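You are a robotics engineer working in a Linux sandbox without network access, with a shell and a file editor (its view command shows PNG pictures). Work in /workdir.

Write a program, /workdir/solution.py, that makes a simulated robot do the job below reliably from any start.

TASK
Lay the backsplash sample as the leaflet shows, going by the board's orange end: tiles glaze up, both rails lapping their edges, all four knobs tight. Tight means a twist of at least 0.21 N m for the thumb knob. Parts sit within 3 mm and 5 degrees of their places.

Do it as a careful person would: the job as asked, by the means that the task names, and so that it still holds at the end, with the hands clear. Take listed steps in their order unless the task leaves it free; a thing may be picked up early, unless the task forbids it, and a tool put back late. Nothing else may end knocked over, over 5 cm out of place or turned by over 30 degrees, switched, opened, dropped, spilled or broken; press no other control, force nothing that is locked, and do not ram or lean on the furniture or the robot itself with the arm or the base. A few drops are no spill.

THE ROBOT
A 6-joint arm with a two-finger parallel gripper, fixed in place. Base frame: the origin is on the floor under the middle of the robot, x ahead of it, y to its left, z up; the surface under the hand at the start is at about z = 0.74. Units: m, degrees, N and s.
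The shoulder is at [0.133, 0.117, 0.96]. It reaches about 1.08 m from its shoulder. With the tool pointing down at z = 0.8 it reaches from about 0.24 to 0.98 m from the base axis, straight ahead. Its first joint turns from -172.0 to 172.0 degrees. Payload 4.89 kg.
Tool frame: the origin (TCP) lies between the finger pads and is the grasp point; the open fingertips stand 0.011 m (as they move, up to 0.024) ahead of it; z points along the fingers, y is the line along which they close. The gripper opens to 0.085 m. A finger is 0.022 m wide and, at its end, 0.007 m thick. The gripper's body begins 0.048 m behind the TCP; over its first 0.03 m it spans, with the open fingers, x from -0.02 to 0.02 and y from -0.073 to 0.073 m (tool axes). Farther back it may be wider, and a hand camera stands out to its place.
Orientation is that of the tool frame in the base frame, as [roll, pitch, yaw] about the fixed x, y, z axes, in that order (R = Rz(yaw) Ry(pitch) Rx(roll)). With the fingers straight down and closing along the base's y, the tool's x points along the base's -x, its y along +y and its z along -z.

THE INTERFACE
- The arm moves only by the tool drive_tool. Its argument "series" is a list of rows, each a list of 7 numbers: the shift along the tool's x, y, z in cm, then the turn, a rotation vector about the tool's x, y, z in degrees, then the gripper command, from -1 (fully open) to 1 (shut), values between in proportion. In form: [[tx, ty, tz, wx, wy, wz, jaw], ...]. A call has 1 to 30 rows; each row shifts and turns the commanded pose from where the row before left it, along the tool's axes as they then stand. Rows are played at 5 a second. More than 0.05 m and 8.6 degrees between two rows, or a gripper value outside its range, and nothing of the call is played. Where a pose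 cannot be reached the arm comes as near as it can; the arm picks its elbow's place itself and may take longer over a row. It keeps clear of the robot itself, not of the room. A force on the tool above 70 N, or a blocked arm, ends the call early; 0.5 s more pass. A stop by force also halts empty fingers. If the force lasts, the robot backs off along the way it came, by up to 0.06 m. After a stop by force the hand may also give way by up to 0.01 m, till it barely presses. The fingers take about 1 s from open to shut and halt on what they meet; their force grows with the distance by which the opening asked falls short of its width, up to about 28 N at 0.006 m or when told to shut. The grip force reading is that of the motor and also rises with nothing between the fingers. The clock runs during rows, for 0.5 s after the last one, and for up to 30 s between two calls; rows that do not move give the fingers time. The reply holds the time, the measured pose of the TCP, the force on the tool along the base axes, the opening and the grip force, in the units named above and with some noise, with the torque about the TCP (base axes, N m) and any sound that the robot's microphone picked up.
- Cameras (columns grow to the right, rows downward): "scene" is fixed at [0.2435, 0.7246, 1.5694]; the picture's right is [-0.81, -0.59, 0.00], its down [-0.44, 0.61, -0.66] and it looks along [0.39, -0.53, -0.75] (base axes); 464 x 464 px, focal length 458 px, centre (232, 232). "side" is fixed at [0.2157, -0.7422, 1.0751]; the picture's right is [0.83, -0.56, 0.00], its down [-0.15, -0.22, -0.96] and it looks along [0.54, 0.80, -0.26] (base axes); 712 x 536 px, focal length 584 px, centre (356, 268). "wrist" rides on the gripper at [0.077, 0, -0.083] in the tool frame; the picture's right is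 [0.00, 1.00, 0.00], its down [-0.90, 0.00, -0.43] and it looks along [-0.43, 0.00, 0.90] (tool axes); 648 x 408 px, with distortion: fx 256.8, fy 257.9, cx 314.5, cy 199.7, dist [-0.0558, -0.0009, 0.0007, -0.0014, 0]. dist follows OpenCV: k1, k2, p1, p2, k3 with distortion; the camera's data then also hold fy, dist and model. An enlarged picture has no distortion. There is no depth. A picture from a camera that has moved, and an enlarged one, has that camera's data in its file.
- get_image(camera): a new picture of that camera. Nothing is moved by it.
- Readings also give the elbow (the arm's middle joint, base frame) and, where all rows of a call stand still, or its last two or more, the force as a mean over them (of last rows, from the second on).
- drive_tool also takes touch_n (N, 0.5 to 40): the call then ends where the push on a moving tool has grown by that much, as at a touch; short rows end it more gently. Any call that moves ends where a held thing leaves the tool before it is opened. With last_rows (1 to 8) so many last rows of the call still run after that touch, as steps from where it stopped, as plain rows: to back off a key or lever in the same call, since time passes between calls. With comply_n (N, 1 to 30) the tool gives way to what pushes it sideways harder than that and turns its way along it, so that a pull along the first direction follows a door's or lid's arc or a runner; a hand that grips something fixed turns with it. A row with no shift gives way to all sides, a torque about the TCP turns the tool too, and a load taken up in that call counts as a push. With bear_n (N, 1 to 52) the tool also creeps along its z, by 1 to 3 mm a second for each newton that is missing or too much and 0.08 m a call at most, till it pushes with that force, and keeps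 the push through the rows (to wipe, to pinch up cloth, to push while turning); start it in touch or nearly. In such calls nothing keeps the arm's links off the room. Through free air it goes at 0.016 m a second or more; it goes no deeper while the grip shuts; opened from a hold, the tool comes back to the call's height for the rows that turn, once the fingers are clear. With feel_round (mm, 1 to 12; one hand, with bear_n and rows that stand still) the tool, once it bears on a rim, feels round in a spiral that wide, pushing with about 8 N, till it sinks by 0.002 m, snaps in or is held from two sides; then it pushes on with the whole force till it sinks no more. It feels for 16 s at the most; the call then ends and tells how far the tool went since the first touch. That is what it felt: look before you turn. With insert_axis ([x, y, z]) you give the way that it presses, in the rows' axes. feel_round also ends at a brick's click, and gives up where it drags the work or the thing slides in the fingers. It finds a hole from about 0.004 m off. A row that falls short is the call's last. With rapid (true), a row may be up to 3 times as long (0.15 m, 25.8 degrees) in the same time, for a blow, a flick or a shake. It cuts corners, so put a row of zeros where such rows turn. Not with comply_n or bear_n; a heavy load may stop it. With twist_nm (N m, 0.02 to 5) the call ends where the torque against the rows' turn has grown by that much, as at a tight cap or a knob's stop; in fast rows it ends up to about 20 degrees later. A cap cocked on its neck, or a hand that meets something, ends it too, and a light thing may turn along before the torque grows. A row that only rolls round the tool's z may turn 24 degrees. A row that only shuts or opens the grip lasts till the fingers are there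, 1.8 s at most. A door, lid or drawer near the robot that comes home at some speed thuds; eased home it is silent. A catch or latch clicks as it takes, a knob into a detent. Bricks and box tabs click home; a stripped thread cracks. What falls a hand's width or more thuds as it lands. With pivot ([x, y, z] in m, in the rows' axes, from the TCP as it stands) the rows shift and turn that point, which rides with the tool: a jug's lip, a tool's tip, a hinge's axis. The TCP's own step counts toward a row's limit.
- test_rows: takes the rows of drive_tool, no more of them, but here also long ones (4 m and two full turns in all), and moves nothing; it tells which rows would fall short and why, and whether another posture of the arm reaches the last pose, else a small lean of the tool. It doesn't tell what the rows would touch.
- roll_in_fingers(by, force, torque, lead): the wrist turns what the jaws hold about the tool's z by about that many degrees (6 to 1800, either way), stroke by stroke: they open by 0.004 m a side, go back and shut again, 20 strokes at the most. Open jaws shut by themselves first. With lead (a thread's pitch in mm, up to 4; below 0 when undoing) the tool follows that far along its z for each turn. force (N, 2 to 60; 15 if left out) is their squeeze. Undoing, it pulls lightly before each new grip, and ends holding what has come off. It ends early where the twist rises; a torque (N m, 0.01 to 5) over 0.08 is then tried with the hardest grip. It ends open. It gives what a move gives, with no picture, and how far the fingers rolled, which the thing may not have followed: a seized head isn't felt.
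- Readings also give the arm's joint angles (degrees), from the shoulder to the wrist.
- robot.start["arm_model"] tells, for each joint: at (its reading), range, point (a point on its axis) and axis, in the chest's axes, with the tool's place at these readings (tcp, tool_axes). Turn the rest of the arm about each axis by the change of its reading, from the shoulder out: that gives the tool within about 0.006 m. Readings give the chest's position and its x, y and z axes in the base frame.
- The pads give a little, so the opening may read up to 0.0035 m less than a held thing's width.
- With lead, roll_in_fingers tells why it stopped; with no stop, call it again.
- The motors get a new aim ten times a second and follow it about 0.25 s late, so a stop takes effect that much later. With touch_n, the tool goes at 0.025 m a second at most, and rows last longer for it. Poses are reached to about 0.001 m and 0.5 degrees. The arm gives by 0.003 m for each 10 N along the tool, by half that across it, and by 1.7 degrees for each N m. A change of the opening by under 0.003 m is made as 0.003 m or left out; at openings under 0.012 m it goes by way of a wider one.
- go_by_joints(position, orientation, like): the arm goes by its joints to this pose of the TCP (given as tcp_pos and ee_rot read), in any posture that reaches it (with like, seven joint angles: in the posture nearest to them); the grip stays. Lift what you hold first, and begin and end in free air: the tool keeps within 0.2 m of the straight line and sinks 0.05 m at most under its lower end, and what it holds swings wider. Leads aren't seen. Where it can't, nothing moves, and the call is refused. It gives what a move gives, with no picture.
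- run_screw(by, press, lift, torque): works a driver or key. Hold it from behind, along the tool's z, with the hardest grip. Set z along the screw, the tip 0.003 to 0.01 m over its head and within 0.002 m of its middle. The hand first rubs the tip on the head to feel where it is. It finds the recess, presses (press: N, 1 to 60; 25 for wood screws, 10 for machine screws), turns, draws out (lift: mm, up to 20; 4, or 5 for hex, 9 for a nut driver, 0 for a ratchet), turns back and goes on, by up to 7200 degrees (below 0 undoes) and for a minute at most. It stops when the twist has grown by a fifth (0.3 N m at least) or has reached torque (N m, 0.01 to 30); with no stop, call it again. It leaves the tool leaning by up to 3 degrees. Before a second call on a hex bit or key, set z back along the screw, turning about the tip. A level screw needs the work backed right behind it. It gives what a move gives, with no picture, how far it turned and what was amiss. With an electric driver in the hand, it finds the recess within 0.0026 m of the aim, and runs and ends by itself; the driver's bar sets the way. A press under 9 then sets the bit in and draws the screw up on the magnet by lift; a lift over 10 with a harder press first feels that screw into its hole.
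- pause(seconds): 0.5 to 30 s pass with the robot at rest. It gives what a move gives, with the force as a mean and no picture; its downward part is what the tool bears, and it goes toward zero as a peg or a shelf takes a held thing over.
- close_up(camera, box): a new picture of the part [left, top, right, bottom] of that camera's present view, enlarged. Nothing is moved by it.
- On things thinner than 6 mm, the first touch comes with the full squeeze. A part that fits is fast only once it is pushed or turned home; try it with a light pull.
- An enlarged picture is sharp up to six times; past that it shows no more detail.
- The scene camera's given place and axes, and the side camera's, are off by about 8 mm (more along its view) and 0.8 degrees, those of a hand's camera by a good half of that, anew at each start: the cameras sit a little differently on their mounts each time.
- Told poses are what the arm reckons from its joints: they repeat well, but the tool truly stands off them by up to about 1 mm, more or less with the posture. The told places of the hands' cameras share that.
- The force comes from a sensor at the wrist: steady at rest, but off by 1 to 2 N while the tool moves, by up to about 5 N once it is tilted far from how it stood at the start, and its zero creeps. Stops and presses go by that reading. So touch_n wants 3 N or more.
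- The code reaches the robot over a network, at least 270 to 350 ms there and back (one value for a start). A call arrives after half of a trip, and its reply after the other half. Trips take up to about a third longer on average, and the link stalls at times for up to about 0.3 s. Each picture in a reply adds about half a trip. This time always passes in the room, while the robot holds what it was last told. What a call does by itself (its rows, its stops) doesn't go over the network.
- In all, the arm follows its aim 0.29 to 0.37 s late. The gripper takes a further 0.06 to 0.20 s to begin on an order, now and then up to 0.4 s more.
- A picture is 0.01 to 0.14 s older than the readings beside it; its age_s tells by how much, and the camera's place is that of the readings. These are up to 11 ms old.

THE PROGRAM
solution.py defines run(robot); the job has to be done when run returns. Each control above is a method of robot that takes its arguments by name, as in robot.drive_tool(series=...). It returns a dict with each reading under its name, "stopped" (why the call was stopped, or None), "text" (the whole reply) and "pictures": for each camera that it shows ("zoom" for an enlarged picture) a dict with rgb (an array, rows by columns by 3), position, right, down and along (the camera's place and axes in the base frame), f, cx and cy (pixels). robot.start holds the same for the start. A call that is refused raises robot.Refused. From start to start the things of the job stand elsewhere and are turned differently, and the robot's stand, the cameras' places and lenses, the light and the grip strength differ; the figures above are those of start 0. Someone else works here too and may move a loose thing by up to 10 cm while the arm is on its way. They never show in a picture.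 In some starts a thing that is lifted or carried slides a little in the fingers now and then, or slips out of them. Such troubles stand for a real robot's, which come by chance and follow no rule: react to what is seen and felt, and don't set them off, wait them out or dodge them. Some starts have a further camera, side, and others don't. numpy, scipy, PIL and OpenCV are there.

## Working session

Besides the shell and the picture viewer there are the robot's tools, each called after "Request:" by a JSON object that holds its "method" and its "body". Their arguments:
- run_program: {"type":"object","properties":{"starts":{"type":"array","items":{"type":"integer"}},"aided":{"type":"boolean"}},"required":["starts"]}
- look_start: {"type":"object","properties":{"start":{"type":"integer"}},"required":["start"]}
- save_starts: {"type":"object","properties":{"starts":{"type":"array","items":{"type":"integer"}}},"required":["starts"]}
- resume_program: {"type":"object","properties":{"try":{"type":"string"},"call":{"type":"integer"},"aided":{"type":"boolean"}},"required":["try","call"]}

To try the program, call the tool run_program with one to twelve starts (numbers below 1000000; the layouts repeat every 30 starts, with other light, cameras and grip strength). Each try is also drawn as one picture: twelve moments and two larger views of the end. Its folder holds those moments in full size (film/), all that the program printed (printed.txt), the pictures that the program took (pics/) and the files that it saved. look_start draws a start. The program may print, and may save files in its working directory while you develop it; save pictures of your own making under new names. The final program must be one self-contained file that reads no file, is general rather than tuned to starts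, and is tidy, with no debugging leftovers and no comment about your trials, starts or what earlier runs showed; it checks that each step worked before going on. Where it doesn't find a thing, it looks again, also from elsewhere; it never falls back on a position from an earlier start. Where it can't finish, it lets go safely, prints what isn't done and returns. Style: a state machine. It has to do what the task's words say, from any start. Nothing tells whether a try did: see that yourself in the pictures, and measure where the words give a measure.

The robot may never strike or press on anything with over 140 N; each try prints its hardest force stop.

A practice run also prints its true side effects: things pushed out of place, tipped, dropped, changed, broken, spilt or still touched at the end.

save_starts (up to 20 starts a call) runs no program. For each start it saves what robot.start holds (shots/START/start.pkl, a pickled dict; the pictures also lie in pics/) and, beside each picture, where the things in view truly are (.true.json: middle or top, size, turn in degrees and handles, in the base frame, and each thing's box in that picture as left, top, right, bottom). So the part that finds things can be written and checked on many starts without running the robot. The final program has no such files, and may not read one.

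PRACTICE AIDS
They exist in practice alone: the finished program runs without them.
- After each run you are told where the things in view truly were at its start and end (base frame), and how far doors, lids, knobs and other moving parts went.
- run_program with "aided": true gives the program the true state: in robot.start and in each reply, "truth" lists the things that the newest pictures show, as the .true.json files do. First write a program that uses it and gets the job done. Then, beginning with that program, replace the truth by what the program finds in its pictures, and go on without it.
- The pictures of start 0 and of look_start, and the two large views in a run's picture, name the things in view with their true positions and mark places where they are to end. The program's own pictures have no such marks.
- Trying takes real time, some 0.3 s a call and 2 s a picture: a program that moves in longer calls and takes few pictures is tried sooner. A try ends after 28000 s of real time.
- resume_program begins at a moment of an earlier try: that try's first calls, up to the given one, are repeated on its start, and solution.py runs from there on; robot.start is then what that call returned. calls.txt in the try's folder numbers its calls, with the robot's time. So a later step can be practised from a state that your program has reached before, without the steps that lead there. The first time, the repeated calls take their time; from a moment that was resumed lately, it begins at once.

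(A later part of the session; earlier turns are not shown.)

Request:
{"method": "run_program", "body": {"starts": [66,72,79,61,88,69]}}

```text
start 66: the program ran to its end; ended at 704 s after 331 calls; force stops 0; side effects: none; picture: runs/013_start66/film.png
truly, at the start (base frame, m): tile sample board middle [0.86, 0.049, 0.764], turned -90.0 degrees; black liner tile middle [0.605, 0.078, 0.746], turned 3.0 degrees; blue square tile middle [0.977, 0.441, 0.746], turned 145.0 degrees; green long tile middle [0.64, 0.48, 0.746], turned -86.0 degrees; green long tile middle [0.734, 0.488, 0.746], turned -105.0 degrees; white long tile middle [0.783, 0.367, 0.746], turned 7.0 degrees; white long tile middle [0.95, 0.571, 0.746], turned -152.0 degrees; blue square tile middle [1.085, -0.259, 0.746], turned -3.0 degrees; white long tile middle [0.686, -0.313, 0.746], turned -2.0 degrees; white long tile middle [0.766, -0.451, 0.746], turned 87.0 degrees; green long tile middle [0.848, -0.277, 0.746], turned -6.0 degrees; green long tile middle [0.862, -0.424, 0.746], turned -101.0 degrees; edge rail middle [0.8, 0.29, 0.748], turned -179.0 degrees; edge rail middle [0.819, -0.201, 0.748], turned -1.0 degrees; thumb knob middle [0.672, 0.204, 0.748], turned -100.0 degrees; thumb knob middle [0.62, 0.226, 0.748], turned -161.0 degrees
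truly, at the end (base frame, m): tile sample board middle [0.856, 0.049, 0.764], turned -89.0 degrees; black liner tile middle [0.856, 0.039, 0.766], turned -89.0 degrees; blue square tile middle [0.855, 0.132, 0.766], turned 91.0 degrees; green long tile middle [0.64, 0.48, 0.746], turned -86.0 degrees; green long tile middle [0.734, 0.488, 0.746], turned -105.0 degrees; white long tile middle [0.783, 0.367, 0.746], turned 7.0 degrees; white long tile middle [0.95, 0.571, 0.746], turned -152.0 degrees; blue square tile middle [1.085, -0.259, 0.746], turned -3.0 degrees; white long tile middle [0.686, -0.313, 0.746], turned -2.0 degrees; white long tile middle [0.766, -0.451, 0.746], turned 87.0 degrees; green long tile middle [0.848, -0.277, 0.746], turned -6.0 degrees; green long tile middle [0.862, -0.424, 0.746], turned -101.0 degrees; edge rail middle [0.8, 0.29, 0.748], turned -179.0 degrees; edge rail middle [0.825, -0.199, 0.748], turned 0.0 degrees; thumb knob middle [0.672, 0.204, 0.748], turned -100.0 degrees; thumb knob middle [0.62, 0.226, 0.748], turned -161.0 degrees
park: the table has no free spot
park: the table has no free spot
park: the table has no free spot
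park: the table has no free spot
park: the table has no free spot
park: the table has no free spot
dev stop

start 72: the program ran to its end; ended at 2246 s after 802 calls; force stops 0; side effects: none; picture: runs/013_start72/film.png
truly, at the start (base frame, m): tile sample board middle [0.842, 0.005, 0.764], turned -87.0 degrees; black liner tile middle [0.691, -0.032, 0.746], turned 1.0 degrees; blue square tile middle [1.035, 0.383, 0.746], turned -87.0 degrees; green long tile middle [0.692, 0.379, 0.746], turned -8.0 degrees; green long tile middle [0.683, 0.511, 0.746], turned 14.0 degrees; white long tile middle [0.871, 0.365, 0.746], turned 11.0 degrees; white long tile middle [0.924, 0.501, 0.746], turned -135.0 degrees; blue square tile middle [0.923, -0.404, 0.746], turned 30.0 degrees; white long tile middle [0.675, -0.328, 0.746], turned 2.0 degrees; white long tile middle [0.647, -0.442, 0.746], turned -11.0 degrees; green long tile middle [0.829, -0.323, 0.746], turned 3.0 degrees; green long tile middle [0.813, -0.421, 0.746], turned 22.0 degrees; edge rail middle [0.807, 0.254, 0.748], turned -178.0 degrees; edge rail middle [0.782, -0.25, 0.748], turned -4.0 degrees; thumb knob middle [0.682, 0.17, 0.748], turned 113.0 degrees; thumb knob middle [0.656, 0.094, 0.748], turned -90.0 degrees
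truly, at the end (base frame, m): tile sample board middle [0.842, 0.005, 0.764], turned -87.0 degrees; black liner tile middle [0.842, -0.005, 0.766], turned 93.0 degrees; blue square tile middle [0.846, -0.098, 0.766], turned -88.0 degrees; green long tile middle [0.871, -0.042, 0.766], turned -177.0 degrees; green long tile middle [0.891, 0.118, 0.766], turned -88.0 degrees; white long tile middle [0.903, -0.124, 0.766], turned 93.0 degrees; white long tile middle [0.79, -0.073, 0.766], turned 93.0 degrees; blue square tile middle [0.837, 0.088, 0.766], turned 93.0 degrees; white long tile middle [0.807, 0.142, 0.766], turned 2.0 degrees; white long tile middle [0.868, 0.034, 0.766], turned 3.0 degrees; green long tile middle [0.821, -0.154, 0.766], turned 3.0 degrees; green long tile middle [0.784, 0.057, 0.766], turned 92.0 degrees; edge rail middle [0.75, -0.01, 0.768], turned -88.0 degrees; edge rail middle [0.934, -0.001, 0.768], turned 93.0 degrees; thumb knob middle [0.739, 0.12, 0.785], turned 80.0 degrees; thumb knob middle [0.933, 0.129, 0.785], turned -110.0 degrees
inspect: the green part isn't where it was seen
align: the green part has slid in the fingers
The sample is laid.

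start 79: the program ran to its end; ended at 390 s after 174 calls; force stops 0; side effects: none; picture: runs/013_start79/film.png
truly, at the start (base frame, m): tile sample board middle [0.854, 0.068, 0.764], turned -90.0 degrees; black liner tile middle [0.694, -0.006, 0.746], turned 2.0 degrees; blue square tile middle [1.051, 0.283, 0.746], turned -158.0 degrees; green long tile middle [0.657, 0.393, 0.746], turned -92.0 degrees; green long tile middle [0.667, 0.568, 0.746], turned -35.0 degrees; white long tile middle [0.854, 0.373, 0.746], turned -7.0 degrees; white long tile middle [0.897, 0.506, 0.746], turned 94.0 degrees; blue square tile middle [0.974, -0.319, 0.746], turned 68.0 degrees; white long tile middle [0.677, -0.308, 0.746], turned 8.0 degrees; white long tile middle [0.696, -0.445, 0.746], turned -111.0 degrees; green long tile middle [0.856, -0.279, 0.746], turned -1.0 degrees; green long tile middle [0.807, -0.423, 0.746], turned -86.0 degrees; edge rail middle [0.779, 0.299, 0.748], turned -179.0 degrees; edge rail middle [0.824, -0.193, 0.748], turned 1.0 degrees; thumb knob middle [0.698, 0.227, 0.748], turned -96.0 degrees; thumb knob middle [0.67, 0.147, 0.748], turned -65.0 degrees
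truly, at the end (base frame, m): tile sample board middle [0.854, 0.068, 0.764], turned -90.0 degrees; black liner tile middle [0.853, 0.058, 0.766], turned 90.0 degrees; blue square tile middle [1.051, 0.283, 0.746], turned -158.0 degrees; green long tile middle [0.657, 0.393, 0.746], turned -92.0 degrees; green long tile middle [0.667, 0.568, 0.746], turned -35.0 degrees; white long tile middle [0.795, 0.401, 0.746], turned 90.0 degrees; white long tile middle [0.897, 0.506, 0.746], turned 94.0 degrees; blue square tile middle [0.853, 0.151, 0.766], turned 90.0 degrees; white long tile middle [0.677, -0.308, 0.746], turned 8.0 degrees; white long tile middle [0.696, -0.445, 0.746], turned -111.0 degrees; green long tile middle [0.856, -0.279, 0.746], turned -1.0 degrees; green long tile middle [0.807, -0.423, 0.746], turned -86.0 degrees; edge rail middle [0.779, 0.298, 0.748], turned -179.0 degrees; edge rail middle [0.824, -0.193, 0.748], turned 1.0 degrees; thumb knob middle [0.698, 0.227, 0.748], turned -96.0 degrees; thumb knob middle [0.67, 0.147, 0.748], turned -65.0 degrees
align: stopped in row 7: the held thing left the tool; the commanded pose is now the measured one
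park: the table has no free spot
recover: the table has no free spot
recover: the table has no free spot
recover: the table has no free spot
recover: the table has no free spot
recover: the table has no free spot
recover: the table has no free spot
recover: the table has no free spot
recover: the table has no free spot
recover: the table has no free spot
recover: the table has no free spot
recover: the table has no free spot
recover: the table has no free spot
Not done: 1 blue, 4 green, 4 white, 2 rail, 4 knob
dev stop

start 61: the program ran to its end; ended at 2390 s after 880 calls; force stops 0; side effects: none; picture: runs/013_start61/film.png
truly, at the start (base frame, m): tile sample board middle [0.813, 0.053, 0.764], turned -86.0 degrees; black liner tile middle [0.618, 0.025, 0.746], turned 151.0 degrees; blue square tile middle [0.996, 0.395, 0.746], turned 96.0 degrees; green long tile middle [0.66, 0.406, 0.746], turned -44.0 degrees; green long tile middle [0.735, 0.553, 0.746], turned 148.0 degrees; white long tile middle [0.788, 0.387, 0.746], turned 5.0 degrees; white long tile middle [0.808, 0.459, 0.746], turned -1.0 degrees; blue square tile middle [0.987, -0.186, 0.746], turned -97.0 degrees; white long tile middle [0.678, -0.302, 0.746], turned -98.0 degrees; white long tile middle [0.652, -0.436, 0.746], turned 83.0 degrees; green long tile middle [0.799, -0.272, 0.746], turned 1.0 degrees; green long tile middle [0.825, -0.379, 0.746], turned 115.0 degrees; edge rail middle [0.789, 0.3, 0.748], turned 2.0 degrees; edge rail middle [0.746, -0.205, 0.748], turned 1.0 degrees; thumb knob middle [0.606, 0.225, 0.748], turned -105.0 degrees; thumb knob middle [0.582, 0.173, 0.748], turned -105.0 degrees
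truly, at the end (base frame, m): tile sample board middle [0.812, 0.053, 0.764], turned -86.0 degrees; black liner tile middle [0.813, 0.044, 0.766], turned 94.0 degrees; blue square tile middle [0.819, -0.05, 0.766], turned 94.0 degrees; green long tile middle [0.795, -0.106, 0.766], turned 4.0 degrees; green long tile middle [0.842, 0.007, 0.766], turned -176.0 degrees; white long tile middle [0.838, 0.082, 0.766], turned 4.0 degrees; white long tile middle [0.775, 0.189, 0.766], turned 4.0 degrees; blue square tile middle [0.807, 0.136, 0.766], turned -87.0 degrees; white long tile middle [0.762, -0.026, 0.766], turned -86.0 degrees; white long tile middle [0.876, -0.074, 0.766], turned -86.0 degrees; green long tile middle [0.86, 0.167, 0.766], turned -86.0 degrees; green long tile middle [0.754, 0.104, 0.766], turned -87.0 degrees; edge rail middle [0.905, 0.049, 0.768], turned 94.0 degrees; edge rail middle [0.721, 0.037, 0.768], turned -86.0 degrees; thumb knob middle [0.919, -0.08, 0.785], turned -155.0 degrees; thumb knob middle [0.707, 0.166, 0.785], turned -109.0 degrees
align: stopped in row 11: the held thing left the tool; the commanded pose is now the measured one
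align: stopped in row 21: the held thing left the tool; the commanded pose is now the measured one
align: the rail part has slid in the fingers
lower: the rail part doesn't go down
The sample is laid.

start 88: the program ran to its end; ended at 2056 s after 727 calls; force stops 0; side effects: none; picture: runs/013_start88/film.png
truly, at the start (base frame, m): tile sample board middle [0.732, -0.006, 0.764], turned -86.0 degrees; black liner tile middle [0.548, -0.012, 0.746], turned 158.0 degrees; blue square tile middle [0.91, 0.341, 0.746], turned 46.0 degrees; green long tile middle [0.599, 0.364, 0.746], turned 167.0 degrees; green long tile middle [0.586, 0.512, 0.746], turned -118.0 degrees; white long tile middle [0.728, 0.335, 0.746], turned 6.0 degrees; white long tile middle [0.718, 0.444, 0.746], turned -94.0 degrees; blue square tile middle [0.919, -0.346, 0.746], turned 103.0 degrees; white long tile middle [0.62, -0.34, 0.746], turned -94.0 degrees; white long tile middle [0.597, -0.473, 0.746], turned 77.0 degrees; green long tile middle [0.731, -0.373, 0.746], turned 11.0 degrees; green long tile middle [0.845, -0.478, 0.746], turned 12.0 degrees; edge rail middle [0.705, 0.244, 0.748], turned 180.0 degrees; edge rail middle [0.689, -0.239, 0.748], turned 0.0 degrees; thumb knob middle [0.54, 0.17, 0.748], turned -68.0 degrees; thumb knob middle [0.536, 0.107, 0.748], turned -40.0 degrees
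truly, at the end (base frame, m): tile sample board middle [0.732, -0.006, 0.764], turned -86.0 degrees; black liner tile middle [0.732, -0.016, 0.766], turned 94.0 degrees; blue square tile middle [0.727, 0.077, 0.766], turned 4.0 degrees; green long tile middle [0.761, -0.052, 0.766], turned -176.0 degrees; green long tile middle [0.779, 0.108, 0.766], turned 94.0 degrees; white long tile middle [0.757, 0.024, 0.766], turned 3.0 degrees; white long tile middle [0.695, 0.13, 0.766], turned -176.0 degrees; blue square tile middle [0.739, -0.108, 0.766], turned 94.0 degrees; white long tile middle [0.681, -0.085, 0.766], turned -86.0 degrees; white long tile middle [0.795, -0.133, 0.766], turned -86.0 degrees; green long tile middle [0.674, 0.046, 0.766], turned 94.0 degrees; green long tile middle [0.714, -0.166, 0.766], turned 4.0 degrees; edge rail middle [0.824, -0.01, 0.768], turned 94.0 degrees; edge rail middle [0.64, -0.022, 0.768], turned -87.0 degrees; thumb knob middle [0.822, 0.12, 0.785], turned -92.0 degrees; thumb knob middle [0.643, -0.152, 0.785], turned -78.0 degrees
pick: the green part is no longer in its place
The sample is laid.

start 69: the program ran to its end; ended at 2403 s after 899 calls; force stops 0; side effects: none; picture: runs/013_start69/film.png
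truly, at the start (base frame, m): tile sample board middle [0.829, 0.154, 0.764], turned -86.0 degrees; black liner tile middle [0.654, 0.266, 0.746], turned -14.0 degrees; blue square tile middle [0.987, 0.503, 0.746], turned -28.0 degrees; green long tile middle [0.596, 0.501, 0.746], turned -80.0 degrees; green long tile middle [0.672, 0.687, 0.746], turned 84.0 degrees; white long tile middle [0.688, 0.493, 0.746], turned -69.0 degrees; white long tile middle [0.818, 0.55, 0.746], turned 141.0 degrees; blue square tile middle [0.966, -0.212, 0.746], turned 81.0 degrees; white long tile middle [0.652, -0.181, 0.746], turned 0.0 degrees; white long tile middle [0.625, -0.316, 0.746], turned -104.0 degrees; green long tile middle [0.787, -0.208, 0.746], turned 21.0 degrees; green long tile middle [0.76, -0.326, 0.746], turned -51.0 degrees; edge rail middle [0.798, 0.388, 0.748], turned 179.0 degrees; edge rail middle [0.77, -0.106, 0.748], turned 1.0 degrees; thumb knob middle [0.588, 0.33, 0.748], turned -12.0 degrees; thumb knob middle [0.574, 0.259, 0.748], turned 91.0 degrees
truly, at the end (base frame, m): tile sample board middle [0.829, 0.153, 0.764], turned -86.0 degrees; black liner tile middle [0.829, 0.144, 0.766], turned -86.0 degrees; blue square tile middle [0.836, 0.051, 0.766], turned -86.0 degrees; green long tile middle [0.86, 0.107, 0.766], turned -176.0 degrees; green long tile middle [0.811, -0.006, 0.766], turned 4.0 degrees; white long tile middle [0.792, 0.289, 0.766], turned -176.0 degrees; white long tile middle [0.779, 0.075, 0.766], turned -87.0 degrees; blue square tile middle [0.824, 0.237, 0.766], turned 93.0 degrees; white long tile middle [0.854, 0.183, 0.766], turned 4.0 degrees; white long tile middle [0.892, 0.026, 0.766], turned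 94.0 degrees; green long tile middle [0.77, 0.206, 0.766], turned 93.0 degrees; green long tile middle [0.876, 0.268, 0.766], turned -86.0 degrees; edge rail middle [0.737, 0.137, 0.768], turned -86.0 degrees; edge rail middle [0.921, 0.149, 0.768], turned 94.0 degrees; thumb knob middle [0.724, 0.267, 0.785], turned -31.0 degrees; thumb knob middle [0.741, 0.007, 0.785], turned 56.0 degrees
align: stopped in row 13: the held thing left the tool; the commanded pose is now the measured one
align: stopped in row 5: the held thing left the tool; the commanded pose is now the measured one
align: stopped in row 12: the held thing left the tool; the commanded pose is now the measured one
align: the white part has slid in the fingers
The sample is laid.
```

```bash
cd /workdir; sed -n '/inspect 13 knob/,/inspect 14/p' runs/013_start88/log.txt | cut -c1-150; tail -32 runs/013_start88/log.txt | grep -v "^--" | cut -c1-110 | awk '/review/,0'
```

```text
 1061.5 inspect 13 knob call 515
 1069.1     fit best knob v [105] sup 1.00 d [-0.06, -0.86, -0.0] [0.0, 0.0, 0.0] at [0.5399, -0.1289, 0.7564] 0.0
 1069.1     fit knob v [105] sup 1.00 d [0.21, -0.05, -0.0] [0.0, 0.0, 0.0] at [0.5676, -0.1875, 0.7564] 0.0
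 1069.1 choose 13 knob call 519
 1069.1     plan knob [0.54, -0.129, 0.756] 0.000 (345, 0.0, 0.009) None []
 1069.1 pick 13 knob call 519
 1073.3     fit knob v [106] sup 1.00 d [-0.29, 0.05, -0.0] [0.0, 0.0, -0.0] at [0.5396, -0.1288, 0.7564] 0.0
 1081.0     settle [0.18, 0.11, 0.54] max 0.30
 1085.1     picked knob Grasp(turn=345, lead=0.0, depth=0.009) w 0.0288 [-0.0, 0.0, 14.3]
 1085.1 align 13 knob call 528
 1089.8     fit knob v [107] sup 0.98 d [0.35, -0.07, -0.0] [0.0, 0.0, -0.0] at [0.6269, 0.1081, 0.8099] 18.7
 1089.8     fit board v [108] sup 0.53 d [-0.13, 0.06, 0.0] [-0.0, 0.0, -0.05] at [0.7323, -0.0156, 0.7594] -86.5
 1105.1     settle [-0.24, -0.03, 0.0] max 0.35
 1105.1     fit knob v [109] sup 0.96 d [0.21, -0.08, -0.0] [0.0, 0.0, -0.0] at [0.627, 0.1081, 0.8059] 18.8
 1105.1 lower 13 knob call 541
 1105.1 thread 13 knob call 541
 1108.0     feel -0.6 xy [-0.1, -0.4] F [0.3, -1.5, 0.1] T [0.17, 0.09, 0.05]
 1108.0 turn_knob 13 knob call 542
 1173.7     roll 1060.0 [0.6273, 0.1078, 0.8102] [-179.7, -0.7, 23.5] None
 1175.0 check_knob 13 knob call 544
 1187.8     feel 3.5 xy [0.1, -0.7] F [0.2, 0.0, 1.6] T [0.04, 0.04, 0.01]
 1190.0     fit knob v [110] sup 1.00 d [-0.38, -0.11, -0.0] [-0.0, -0.0, 0.0] at [0.6269, 0.1086, 0.7969] -86.5
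 1197.5     settle [0.16, 0.34, 0.54] max 0.37
 1197.5 turn_knob 13 knob call 553
 1263.2     roll 1060.0 [0.6266, 0.1079, 0.8084] [179.1, 0.2, 31.3] None
 1264.6 check_knob 13 knob call 555
 1277.3     feel 0.2 xy [-0.6, -0.3] F [0.1, -0.1, 0.0] T [0.05, 0.03, 0.01]
 1279.5     fit knob v [111] sup 1.00 d [-0.2, -0.18, -0.0] [-0.0, -0.0, -0.0] at [0.6269, 0.1084, 0.7936] -86.5
 1283.8     settle [0.22, 0.23, 0.24] max 0.32
 1283.8 turn_knob 13 knob call 562
 1283.8     STOP the twist at the wrist rose to the torque asked for [0.4, -0.9, -0.4] [0.6268, 0.1082, 0.808]
 1301.2     roll 118.0 [0.6268, 0.1082, 0.808] [179.4, -0.2, 86.0] the twist at the wrist rose to the torque asked for
 1302.5 check_knob 13 knob call 564
 1313.0     feel -0.1 xy [0.2, 0.3] F [0.0, 0.0, 0.6] T [0.05, -0.03, 0.03]
 1316.6     fit knob v [112] sup 1.00 d [-0.03, -0.31, -0.0] [-0.0, -0.0, -0.0] at [0.6268, 0.1082, 0.7933] -86.5
 1316.6 choose 13 knob call 570
 1316.6     plan knob [0.536, 0.108, 0.756] 0.000 (15, 0.0, 0.009) None []
 1316.6 inspect 14 knob call 570
```

```bash
cd /workdir && grep "plan\|TROUBLE\|picked\|STOP\|SOUND" runs/013_start66/log.txt | cut -c1-150 | head -22; echo; grep -v "settle\|choose" runs/013_start79/log.txt | sed -n '/STOP/,$p' | cut -c1-150 | head -32
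```

```text
  129.8     plan liner [0.606, 0.076, 0.754] 0.004 (0, 0.0, 0.006) None []
  136.4     plan liner [0.605, 0.078, 0.754] 0.004 (0, 0.0, 0.006) None []
  154.7     picked liner Grasp(turn=0, lead=0.0, depth=0.006) w 0.016 [-0.0, 0.0, 18.6]
  197.4     plan blue [0.98, 0.44, 0.754] 0.181 (270, 0.0, 0.006) [-98.0, -82.0, 0.0] []
  205.5     plan blue [0.979, 0.441, 0.754] 0.181 (270, 0.0, 0.006) [-98.0, -82.0, 0.0] []
  225.6     plan blue [0.881, 0.358, 0.754] 0.002 (0, 0.0, 0.006) None []
  230.4     plan blue [0.882, 0.359, 0.754] 0.002 (0, 0.0, 0.006) None []
  242.8     picked blue Grasp(turn=0, lead=0.0, depth=0.006) w 0.0499 [-0.0, 0.0, 15.8]
  273.2     plan blue [1.084, -0.26, 0.754] 0.511 (0, 0.0, 0.006) [-150.0, 55.0, 0.0] ['rail']
  273.2     plan rail [0.824, -0.204, 0.758] 0.001 (0, 0.0, 0.006) None []
  285.2     plan blue [1.084, -0.26, 0.754] 0.511 (0, 0.0, 0.006) [-150.0, 55.0, 0.0] ['rail']
  285.2     plan rail [0.819, -0.202, 0.758] 0.001 (0, 0.0, 0.006) None []
  297.1     picked rail Grasp(turn=0, lead=0.0, depth=0.006) w 0.0343 [-0.0, 0.0, 17.0]
  297.1 TROUBLE park the table has no free spot w 0.0343
  353.2     plan blue [1.084, -0.26, 0.754] 0.511 (0, 0.0, 0.006) [-150.0, 55.0, 0.0] ['rail']
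  353.2     plan rail [0.828, -0.2, 0.758] 0.001 (0, 0.0, 0.006) None []
  361.9     plan blue [1.084, -0.26, 0.754] 0.511 (0, 0.0, 0.006) [-150.0, 55.0, 0.0] ['rail']
  361.9     plan rail [0.825, -0.2, 0.758] 0.001 (0, 0.0, 0.006) None []
  374.1     picked rail Grasp(turn=0, lead=0.0, depth=0.006) w 0.0343 [-0.0, 0.0, 16.5]
  374.1 TROUBLE park the table has no free spot w 0.0343
  430.1     plan blue [1.084, -0.26, 0.754] 0.511 (0, 0.0, 0.006) [-150.0, 55.0, 0.0] ['rail']
  430.1     plan rail [0.828, -0.2, 0.758] 0.001 (0, 0.0, 0.006) None []

  102.2     STOP stopped in row 7: the held thing left the tool; the commanded pose is now the measured one [0.0, -0.6, -0.4] [0.7023, -0.0027, 0.8266
  104.4 TROUBLE align stopped in row 7: the held thing left the tool; the commanded pose is now the measured one w 0.0
  104.4 recover 0 liner call 43
  104.4 survey 0 liner call 43
  137.9 find_board 0 liner call 60
  137.9 measure_board 0 liner call 60
  149.6     fit board v [23, 24] sup 1.00 d [-3.5, 0.02, 0.0] [-0.0, -0.0, -0.06] at [0.8528, 0.0569, 0.76] -90.1
  149.6     fit board v [23, 24] sup 1.00 d [-0.0, 0.0, 0.0] [0.0, -0.0, 0.0] at [0.8528, 0.0569, 0.76] -90.1
  149.6 map_parts 0 liner call 64
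  149.6     loose [('blue', [0.972, -0.32, 0.753], 70), ('white', [0.696, -0.448, 0.753], 69), ('white', [0.676, -0.308, 0.753], 7), ('white', [0.852,
  149.6     plan liner [0.692, -0.006, 0.753] 0.004 (180, 0.0, 0.006) None []
  149.6 inspect 0 liner call 64
  156.1     fit best liner v [25] sup 0.99 d [0.05, -1.12, -0.0] [0.0, -0.0, -0.92] at [0.6931, -0.0059, 0.753] 91.3
  156.1     fit knob v [25] sup 0.98 d [-1.11, -0.96, -0.0] [0.0, 0.0, -0.0] at [0.6809, -0.131, 0.757] -0.0
  156.1     plan liner [0.693, -0.006, 0.753] 0.004 (180, 0.0, 0.006) None []
  156.1 pick 0 liner call 66
  163.2     fit liner v [26] sup 0.97 d [0.32, -0.16, 0.0] [0.0, 0.0, -0.14] at [0.6933, -0.0056, 0.753] 91.1
  172.4     picked liner Grasp(turn=180, lead=0.0, depth=0.006) w 0.0161 [-0.0, 0.0, 18.3]
  172.4 align 0 liner call 73
  177.3     fit liner v [27] sup 0.81 d [-1.12, -0.27, -0.0] [-0.0, 0.0, 0.07] at [0.8538, 0.0569, 0.8082] 179.9
  177.3     fit board v [27] sup 0.99 d [0.24, 0.3, 0.0] [0.0, -0.0, 0.03] at [0.8531, 0.0567, 0.76] -90.0
  194.3     fit liner v [28] sup 1.00 d [0.01, -0.61, 0.0] [0.0, 0.0, 0.01] at [0.853, 0.0571, 0.7796] 179.9
  194.3 lower 0 liner call 85
  198.9     feel 1.7 xy [0.1, 0.8] F [-0.6, 0.0, 0.0] T [0.02, -0.12, 0.01]
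  202.1 check 0 liner call 89
  207.8     fit liner v [29] sup 0.89 d [-0.85, -0.51, 0.0] [0.0, -0.0, 0.02] at [0.8522, 0.0562, 0.773] -0.0
  217.9     feel 0.1 xy [0.2, -0.1] F [0.6, -1.5, 0.6] T [0.21, 0.04, -0.01]
  217.9     plan blue [0.972, -0.32, 0.753] 0.162 (270, 0.0, 0.006) [-97.0, -56.0, 0.0] []
  217.9 inspect 1 blue call 97
  226.1     fit best blue v [30] sup 1.00 d [0.3, -1.42, 0.0] [-0.0, 0.0, -1.97] at [0.9734, -0.3202, 0.753] 68.0
  226.1     plan blue [0.973, -0.32, 0.753] 0.170 (270, 0.0, 0.006) [-104.0, -60.0, 0.0] []
  226.1 drag 1 blue call 101
```

```bash
cd /workdir && wc -l src/*.py && cat src/a_head.py src/b_vision.py
```

```text
  218 src/a_head.py
  243 src/b_vision.py
  163 src/c_map.py
  168 src/d_arm.py
  179 src/e_table.py
  176 src/f_hand.py
  393 src/g_job.py
 1540 total
"""Lays the backsplash sample: tiles into their pockets, rails over the studs, knobs tight.

The work is a state machine (class Job). Everything is found with the wrist camera: a survey from
above maps the table, and edge fits in close pictures give the poses that are gripped and laid.
Lengths are in metres and angles in degrees, in the base frame unless a name says otherwise.
"""
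import itertools
from collections import Counter, namedtuple

import cv2
import numpy as np
from scipy.ndimage import gaussian_filter1d
from scipy.spatial.transform import Rotation

# ---------------------------------------------------------------------------------------------
# The kit. The board's frame lies on its floor, in the middle of the ribs; x points away from the
# orange end. A part's frame lies in the middle of its top; x runs along it, a rail's lip is at +y.
# ---------------------------------------------------------------------------------------------

TABLE_Z = 0.740
BOARD_X, BOARD_Y, BOARD_THICK, BOARD_ROUND = (-0.2028, 0.1828), 0.112, 0.020, 0.001
ORANGE_X = -0.190
RIB_WIDTH, RIB_HEIGHT = 0.003, 0.004
RIBS = [((-0.1755, y), (0.1755, y)) for y in (-0.0825, 0.0825)] + [
    ((side * x0, y0), (side * x1, y1)) for side in (-1, 1) for x0, y0, x1, y1 in (
        (0.0105, -0.0825, 0.0105, 0.0825), (0.1755, -0.0825, 0.1755, 0.0825),
        (0.0655, -0.0275, 0.0655, 0.0825), (0.1205, -0.0825, 0.1205, 0.0275),
        (0.0655, 0.0275, 0.1755, 0.0275), (0.0105, -0.0275, 0.1205, -0.0275))]
STUDS = [(x, y) for y in (-0.0975, 0.0975) for x in (-0.130, 0.130)]
STUD_RADIUS, STUD_HEIGHT = 0.004, 0.028

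SIZE = {"liner": (0.160, 0.016, 0.013), "blue": (0.050, 0.050, 0.013),
        "green": (0.105, 0.050, 0.013), "white": (0.105, 0.050, 0.013),
        "rail": (0.340, 0.034, 0.017), "knob": (0.0295, 0.0295, 0.017)}
TILES = ("liner", "blue", "green", "white")
GLAZE_DEPTH, GLAZE_ROUND = 0.008, 0.0025
RAIL_HOLES, RAIL_HOLE_RADIUS = ((-0.130, -0.0055), (0.130, -0.0055)), 0.005
KNOB_BORE_RADIUS, KNOB_GRIP_HEIGHT = 0.0042, 0.012

# The leaflet's steps, in its order: what goes where on the board, and how it is turned.
Slot = namedtuple("Slot", "kind x y angle")
SLOTS = [Slot("liner", 0.0, 0.0, 90), Slot("blue", -0.093, 0.0, 0), Slot("blue", 0.093, 0.0, 0),
         Slot("green", -0.1205, 0.055, 0), Slot("green", -0.0655, -0.055, 0),
         Slot("green", 0.038, 0.0275, 90), Slot("green", 0.148, -0.0275, 90),
         Slot("white", -0.038, 0.0275, 90), Slot("white", -0.148, -0.0275, 90),
         Slot("white", 0.1205, 0.055, 0), Slot("white", 0.0655, -0.055, 0),
         Slot("rail", 0.0, 0.092, 180), Slot("rail", 0.0, -0.092, 0),
         *[Slot("knob", x, y, 0) for x, y in STUDS]]

LEAFLET_HALF_WIDTH, LEAFLET_DEPTH, LEAFLET_HEIGHT, LEAFLET_SLOPE = 0.21, 0.18, 0.27, 62


class Trouble(Exception):
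    """A step went otherwise than planned; the job looks at the table afresh."""


# ---------------------------------------------------------------------------------------------
# Geometry
# ---------------------------------------------------------------------------------------------

UP = np.array([0.0, 0.0, 1.0])
FAN = np.stack([np.cos(np.radians(np.arange(0, 360, 0.5))),
                np.sin(np.radians(np.arange(0, 360, 0.5)))], axis=1)


def rotation(vector):
    return Rotation.from_rotvec(vector, degrees=True).as_matrix()


def rotation_vector(matrix):
    return Rotation.from_matrix(matrix).as_rotvec(degrees=True)


def about_z(angle):
    return rotation([0.0, 0.0, angle])


def heading(angle):
    return about_z(angle)[:, 0]


def angle_of(vector):
    return float(np.degrees(np.arctan2(vector[1], vector[0])))


def wrap(angle, period=360):
    return (angle + period / 2) % period - period / 2


def unit(vectors):
    return vectors / np.maximum(np.linalg.norm(vectors, axis=-1, keepdims=True), 1e-12)


def lattice(*axes):
    return np.array(list(itertools.product(*axes)), float)


def ring(radius, z, count=24):
    return np.column_stack([radius * FAN[::len(FAN) // count], np.full(count, z)])


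def gap(moving, fixed, shifts=((0.0, 0.0),), swept=False):
    """Distance in plan between two convex point sets, for each shift (or sweep) of the first."""
    room = (FAN @ fixed[:, :2].T).min(axis=1) - (FAN @ moving[:, :2].T).max(axis=1)
    advance = np.asarray(shifts)[:, :2] @ FAN.T
    return (room - (np.maximum(advance, 0) if swept else advance)).max(axis=1)


class Frame:
    """A rigid pose: origin p and axes R."""

    def __init__(self, p, R):
        self.p, self.R = np.array(p, float), np.array(R, float)

    def __matmul__(self, other):
        return Frame(self.outer(other.p), self.R @ other.R)

    def inverse(self):
        return Frame(-self.R.T @ self.p, self.R.T)

    def outer(self, points):
        return np.asarray(points) @ self.R.T + self.p

    def inner(self, points):
        return (np.asarray(points) - self.p) @ self.R

    def nudged(self, shift, turn=(0.0, 0.0, 0.0)):
        """The frame shifted along and turned about its own axes."""
        return self @ Frame(shift, rotation(turn))

    @property
    def angle(self):
        return angle_of(self.R[:, 0])

    @property
    def slant(self):
        return float(np.degrees(np.arccos(min(1.0, abs(self.R[2, 2])))))


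def level(x, y, z, angle=0.0):
    return Frame([x, y, z], about_z(angle))


def body_of(kind):
    """Corner points of a part, in its own frame."""
    length, width, height = SIZE[kind]
    if kind == "knob":
        return np.vstack([ring(width / 2 + 0.0005, z) for z in (0.0, -height)])
    return lattice((-length / 2, length / 2), (-width / 2, width / 2), (0.0, -height))


class Part:
    def __init__(self, kind, frame):
        self.kind, self.frame = kind, frame

    @property
    def body(self):
        return self.frame.outer(body_of(self.kind))


def seat_of(slot):
    """The pose of a laid part in the board's frame."""
    under = SIZE["rail"][2] if slot.kind == "knob" else 0.0
    return level(slot.x, slot.y, under + SIZE[slot.kind][2], slot.angle)


BOARD_BODY = lattice(BOARD_X, (-BOARD_Y, BOARD_Y), (0.0, -BOARD_THICK))
STUD_BODIES = [np.vstack([ring(STUD_RADIUS, z, 8) for z in (0.0, STUD_HEIGHT)]) + [x, y, 0.0]
               for x, y in STUDS]
LEAFLET_BODY = np.vstack([
    lattice((0.0, LEAFLET_DEPTH), (-LEAFLET_HALF_WIDTH, LEAFLET_HALF_WIDTH), (0.0,)),
    lattice((LEAFLET_HEIGHT / np.tan(np.radians(LEAFLET_SLOPE)), LEAFLET_DEPTH),
            (-LEAFLET_HALF_WIDTH, LEAFLET_HALF_WIDTH), (LEAFLET_HEIGHT,))])


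def leaflet_distance(leaflet, points):
    """How far the nearest point is from the leaflet's stand (frame: middle of its foot, x back)."""
    x, y, z = leaflet.inner(points).T
    slope = np.radians(LEAFLET_SLOPE)
    return float(np.max([z * np.cos(slope) - x * np.sin(slope), x - LEAFLET_DEPTH,
                         abs(y) - LEAFLET_HALF_WIDTH, z - LEAFLET_HEIGHT], axis=0).min())


# ---------------------------------------------------------------------------------------------
# The hand's shape, in the tool's frame
# ---------------------------------------------------------------------------------------------

WIDE_OPEN = 0.085
FINGER_HALF_WIDTH, PAD_THICK, FINGER_THICK = 0.011, 0.007, 0.014


def tip_ahead(opening):
    """How far the fingertips stand ahead of the TCP."""
    return float(np.interp(opening, [0.0, 0.0172, 0.0304, 0.0512, 0.0685, 0.0853],
                           [0.0239, 0.0242, 0.0233, 0.0206, 0.0166, 0.0107]))


def finger_bodies(opening):
    inner, tip, across = opening / 2, tip_ahead(opening), (-FINGER_HALF_WIDTH, FINGER_HALF_WIDTH)
    finger = np.vstack([lattice(across, (inner, inner + PAD_THICK), (tip,)),
                        lattice(across, (inner, inner + FINGER_THICK), (tip - 0.003, tip - 0.04))])
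    return [finger, finger * [1, -1, 1]]


def gripper_bodies(opening):
    inner, tip = opening / 2, tip_ahead(opening)
    link = np.vstack([lattice((-0.02, 0.02), (inner, inner + 0.033), (tip - 0.040,)),
                      lattice((-0.02, 0.02), (0.009, 0.073), (-0.072,))])
    palm = lattice((-0.02, 0.02), (-0.04, 0.04), (-0.047, -0.072))
    return [*finger_bodies(opening), link, link * [1, -1, 1], palm]


CAMERA_AND_WRIST = np.vstack([lattice((0.055, 0.11), (-0.025, 0.025), (-0.06, -0.125)),
                              lattice((-0.065,), (-0.025, 0.025), (-0.095, -0.15)),
                              *[ring(0.048, z, 12) for z in (-0.08, -0.13, -0.18)],
                              *[ring(0.065, z, 12) for z in (-0.21, -0.26, -0.31)]])


# ---------------------------------------------------------------------------------------------
# Pictures and edge fits
# ---------------------------------------------------------------------------------------------

Edges = namedtuple("Edges", "points along outward step weight")
Found = namedtuple("Found", "points across offsets weight strength slack")
Fit = namedtuple("Fit", "frame support")

# The colour step to be expected across an edge, going outward, as weights on light, warmth and green.
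ANY_STEP, DARKER, BRIGHTER = (0.0, 0.0, 0.0), (-2.0, 0.0, 0.0), (2.0, 0.0, 0.0)
REDDER, WARMER = (0.0, 0.8, -0.7), (0.0, 1.0, 0.0)
BLOOM = 0.0002  # by this much a shiny edge seems to stand out
EDGE_NOISE = 0.00015
LYING = (0.006, 0.006, 1e-5, 1e-3, 1e-3, 8.0)  # how far a fit may stray: on the level, or in all ways
ANYHOW = (0.006, 0.006, 0.006, 8.0, 8.0, 8.0)
CONVINCING = 0.7
COLOUR_AXES = np.array([[0.2, 0.2, 0.2], [1.0, 0.0, -1.0], [-0.6, 1.2, -0.6]], np.float32)


def light_and_hue(rgb):
    """Light, warmth and green of colours; the latter two hardly change with shade."""
    hue = 130 * np.log(rgb + 20) @ COLOUR_AXES[1:].T
    return np.concatenate([rgb @ COLOUR_AXES[:1].T, hue], axis=-1)


class View:
    """A wrist picture, with the tool's pose and the camera's mount correction."""

    def __init__(self, picture, tool, opening, mount):
        self.rgb = picture["rgb"].astype(np.float32)
        axes = np.stack([picture["right"], picture["down"], picture["along"]], axis=1)
        self.told = Frame(picture["position"], Rotation.from_matrix(axes).as_matrix())
        self.focal, self.centre = picture["f"], np.array([picture["cx"], picture["cy"]]) - 0.5
        self.tool, self.opening = tool, opening
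        self.remount(mount)

    def remount(self, mount):
        self.eye = self.told @ mount

    def project(self, points):
        local = self.eye.inner(points)
        pixels = local[..., :2] / np.maximum(local[..., 2:], 1e-3) * self.focal + self.centre
        return np.clip(pixels, -2e4, 2e4).astype(np.float32)

    def sample(self, points, image=None):
        image = self.rgb if image is None else image
        return cv2.remap(image, self.project(points), None, cv2.INTER_LINEAR)

    def clear_mask(self, bodies=(), hand_margin=0.0015):
        """1 where neither the gripper nor one of the bodies is in the way."""
        mask = np.ones(self.rgb.shape[:2], np.float32)
        hand = [self.tool.outer(body) for body in gripper_bodies(self.opening)]
        for group, margin in ((hand, int(hand_margin / 0.1 * self.focal)), (bodies, 1)):
            for body in group:
                hull = cv2.convexHull(np.round(self.project(body)).astype(np.int32))
                cv2.fillConvexPoly(mask, hull, 0)
                cv2.polylines(mask, [hull], True, 0, 2 * margin + 1)
        return mask


def straight_edge(start, end, outward, step, weight=1.0, pitch=0.003):
    start, end = np.asarray(start, float), np.asarray(end, float)
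    count = max(2, int(np.linalg.norm(end - start) / pitch))
    return Edges(np.linspace(start, end, count), *[np.tile(value, (count, 1)) for value in
                                                   (unit(end - start), outward, step)],
                 np.full(count, weight / count))


def round_edge(centre, radius, step, weight=1.0, count=36):
    outward = ring(1.0, 0.0, count)
    return Edges(centre + radius * outward, np.cross(UP, outward), outward,
                 np.tile(step, (count, 1)), np.full(count, weight / count))


def joined(tables):
    return type(tables[0])(*[np.concatenate(column) for column in zip(*tables)])


def chosen(edges, keep):
    return Edges(*[column[keep] for column in edges])


def block_edges(xs, ys, eye, rounding, depth, far_step, near_step, near_weight, inset):
    """Outline of a block: the top's rounded edge where a side is hidden, else a line on the side."""
    edges = []
    corners = np.array([(xs[0], ys[0], 0), (xs[1], ys[0], 0), (xs[1], ys[1], 0), (xs[0], ys[1], 0)])
    for start, end in zip(corners, np.roll(corners, -1, axis=0)):
        along = unit(end - start)
        outward = np.cross(along, UP)
        beyond = (eye - start) @ outward
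        if beyond > 0.1 * eye[2]:
            shift, step, weight = -depth * UP - 0.25 * rounding * outward, near_step, near_weight
        else:
            grazing = unit(eye[2] * outward - beyond * UP)
            shift, step, weight = rounding * (grazing - outward - UP), far_step, 1.0
        edges.append(straight_edge(start + inset * along + shift, end - inset * along + shift,
                                   outward, step, weight))
    return edges


def part_edges(kind, eye):
    """The edges of a part that show from the eye, all in the part's frame."""
    length, width, _ = SIZE[kind]
    bloom = BLOOM if kind in ("liner", "white", "rail") else 0.0
    xs, ys = [(-size / 2 - bloom, size / 2 + bloom) for size in (length, width)]
    if kind in TILES:
        clay_shows = 0.02 if kind == "liner" else 0.4  # in shade, clay is as dark as the black glaze
        return joined(block_edges(xs, ys, eye, GLAZE_ROUND, GLAZE_DEPTH, ANY_STEP, REDDER, clay_shows, 0.003))
    if kind == "rail":
        holes = [round_edge([x, y, 0.0], RAIL_HOLE_RADIUS - BLOOM, BRIGHTER, 2.0) for x, y in RAIL_HOLES]
        return joined(block_edges(xs, ys, eye, 0.0, 0.0, ANY_STEP, ANY_STEP, 0.5, 0.002) + holes)
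    rim = round_edge(np.zeros(3), width / 2, BRIGHTER, 2.0, 72)
    facing = rim.outward @ eye > width / 2
    rim.points[facing, 2] = -KNOB_GRIP_HEIGHT
    rim.weight[facing] *= 0.3
    return joined([rim, round_edge(np.zeros(3), KNOB_BORE_RADIUS, ANY_STEP, 2.0)])


def board_edges(eye):
    """The ribs' edges and the board's outline as they show from the eye, in the board's frame."""
    edges = block_edges(BOARD_X, (-BOARD_Y, BOARD_Y), eye, BOARD_ROUND, BOARD_THICK,
                        WARMER, WARMER, 0.2, 0.01)
    edges = [chosen(edge, (edge.points[:, 0] > ORANGE_X) | (abs(edge.points[:, 1]) > 0.06)) for edge in edges]
    for start, end in RIBS:
        start, end = np.array([*start, RIB_HEIGHT]), np.array([*end, RIB_HEIGHT])
        along = unit(end - start)
        for outward in (np.cross(along, UP), np.cross(UP, along)):
            hidden_side = (eye - start) @ outward < RIB_WIDTH / 2
            shift = outward * RIB_WIDTH / 2
            edges.append(straight_edge(start + 0.005 * along + shift, end - 0.005 * along + shift,
                                       outward, DARKER, 1.0 if hidden_side else 0.3, 0.004))
    return joined(edges)


def measure_edges(view, mask, frame, edges, reach):
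    """Seeks each visible edge point across its edge, up to reach from where the frame puts it."""
    points, along = frame.outer(edges.points), edges.along @ frame.R.T
    across = unit(np.cross(along, points - view.eye.p))
    across *= np.sign(np.sum(across * (edges.outward @ frame.R.T), axis=1, keepdims=True))
    nearby = points[:, None] + np.array([-0.001, 0.0, 0.001])[:, None] * across[:, None]
    seen = view.sample(nearby, mask).min(axis=1) > 0.99
    if not seen.any():
        return Found(points[seen], across[seen], *np.zeros((4, 0)))
    points, along, across, edges = points[seen], along[seen], across[seen], chosen(edges, seen)

    distance = view.eye.inner(points)[:, 2]
    pitch = float(np.median(distance)) / view.focal / 2
    half = int(reach / pitch) + 2
    offsets = np.arange(-half - 5, half + 6) * pitch
    probes = points[:, None] + offsets[:, None] * across[:, None]
    profile = np.mean([view.sample(probes + k * pitch * along[:, None]) for k in (-2, 0, 2)], axis=0)
    slope = gaussian_filter1d(light_and_hue(profile), 1.8, axis=1, order=1)[:, 5:-5]
    response = np.where(edges.step.any(axis=1)[:, None], np.einsum("nsc,nc->ns", slope, edges.step),
                        np.linalg.norm(slope, axis=2))
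    response *= view.sample(probes[:, 5:-5], mask) > 0.99
    before, middle, after = response[:, :-2], response[:, 1:-1], response[:, 2:]
    offsets = offsets[6:-6]
    peaks = middle * ((middle >= before) & (middle > after))
    rows, best = np.arange(len(points)), np.argmax(peaks * np.exp(-0.5 * (offsets / reach) ** 2), axis=1)
    before, middle, after = before[rows, best], middle[rows, best], after[rows, best]
    found = offsets[best] + pitch * np.clip(
        0.5 * (after - before) / np.maximum(2 * middle - before - after, 1e-6), -1, 1)
    return Found(points, across, found, edges.weight, np.clip((peaks[rows, best] - 0.7) / 1.5, 0, 1),
                 np.clip(distance / 0.13, 1.0, 1.7))


def motion_rows(frame, found):
    """How a shift and a turn of the frame move the edge points across their edges."""
    across = found.across @ frame.R
    return np.hstack([across, np.radians(np.cross(frame.inner(found.points), across))])


def robust_step(rows, found, spread, drift, scale):
    """Least-squares step that sheds outliers; spread and drift are the prior's width and offset."""
    step = np.zeros(rows.shape[1])
    for tolerance in scale * np.array([1.0, 0.7, 0.5, 0.4, 0.4]):
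        misfit = (found.offsets - rows @ step) / (tolerance * found.slack)
        trust = found.weight * found.strength / (1 + misfit ** 2) ** 2 / (EDGE_NOISE * found.slack) ** 2
        step = np.linalg.solve(rows.T @ (trust[:, None] * rows) + np.diag(1 / spread ** 2),
                               rows.T @ (trust * found.offsets) - drift / spread ** 2)
    in_place = (found.strength > 0.1) & (abs(found.offsets - rows @ step) < 0.0006 * found.slack)
    return step, float(np.average(in_place, weights=found.weight))


def fit_edges(views, model, guess, spread, reach, covers=()):
    """Fits a model's pose to its edges in the views.

    spread says how far the pose may stray from the guess, along and about each of its axes.
    The fit's support is the share of the visible edges that were found in their place.
    """
    masks = [view.clear_mask(covers) for view in views]
    frame, spread = guess, np.array(spread, float)
    for span in (reach, reach, (reach + 0.0012) / 2, (reach + 0.0036) / 4, 0.0012, 0.0012):
        found = joined([measure_edges(view, mask, frame, model(frame.inner(view.eye.p)), span)
                        for view, mask in zip(views, masks)])
        if len(found.points) < 10:
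            return Fit(guess, 0.0)
        moved = guess.inverse() @ frame
        step, support = robust_step(motion_rows(frame, found), found, spread,
                                    np.concatenate([moved.p, rotation_vector(moved.R)]), span)
        frame = frame.nudged(step[:3], step[3:])
    return Fit(frame, support)


def fit_part(views, kind, guess, spread, reach, covers=()):
    return fit_edges(views, lambda eye: part_edges(kind, eye), guess, spread, reach, covers)


def best_fit(views, part, spread, covers):
    """The best of the fits that start from several turns of a roughly known part."""
    turns = {"knob": (0,), "rail": (0, 180), "blue": (0, 15, -15)}.get(part.kind, (0, 5, -5))
    fits = [fit_part(views, part.kind, part.frame.nudged(np.zeros(3), turn * UP), spread, reach, covers)
            for turn in turns for reach in (0.005, 0.011)]
    return max([fit_part(views, part.kind, fit.frame, spread, 0.003, covers) for fit in fits],
               key=lambda fit: fit.support)


def has_colour(views, kind, frame):
    """Whether a tile's top has the colour of its kind; highlights may whiten much of it."""
    if kind not in ("blue", "green", "white"):
        return True
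    face = frame.outer(lattice(*[np.linspace(-0.45, 0.45, 12) * size for size in SIZE[kind][:2]], (0.0,)))[None]
    red, green, blue = np.vstack([view.sample(face)[view.sample(face, view.clear_mask()) > 0.99] for view in views]).T
    shares = {"blue": np.mean(blue > 1.25 * red), "green": np.mean((green > 1.12 * red) & (green > 1.08 * blue))}
    return shares[kind] > 0.1 if kind in shares else max(shares.values()) < 0.1


def fit_mount(views, board, mount):
    """Fits the board's pose and the camera's mount together, to views from several sides."""
    spread = np.array([0.01, 0.01, 1e-6, 1e-4, 1e-4, 2.0, 0.01, 0.01, 0.01, 1.0, 1.0, 1.0])
    for span in (0.016, 0.012, 0.008, 0.004, 0.002, 0.0012, 0.0012):
        finds, rows = [], []
        for view in views:
            view.remount(mount)
            mask = view.clear_mask([board.outer(stud) for stud in STUD_BODIES])
            finds.append(measure_edges(view, mask, board, board_edges(board.inner(view.eye.p)), span))
            rows.append(np.hstack([motion_rows(board, finds[-1]), -motion_rows(view.eye, finds[-1])]))
        drift = np.concatenate([np.zeros(6), mount.p, rotation_vector(mount.R)])
        step, support = robust_step(np.vstack(rows), joined(finds), spread, drift, span)
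        board, mount = board.nudged(step[:3], step[3:6]), mount.nudged(step[6:9], step[9:])
    return Fit(board, support), mount
```

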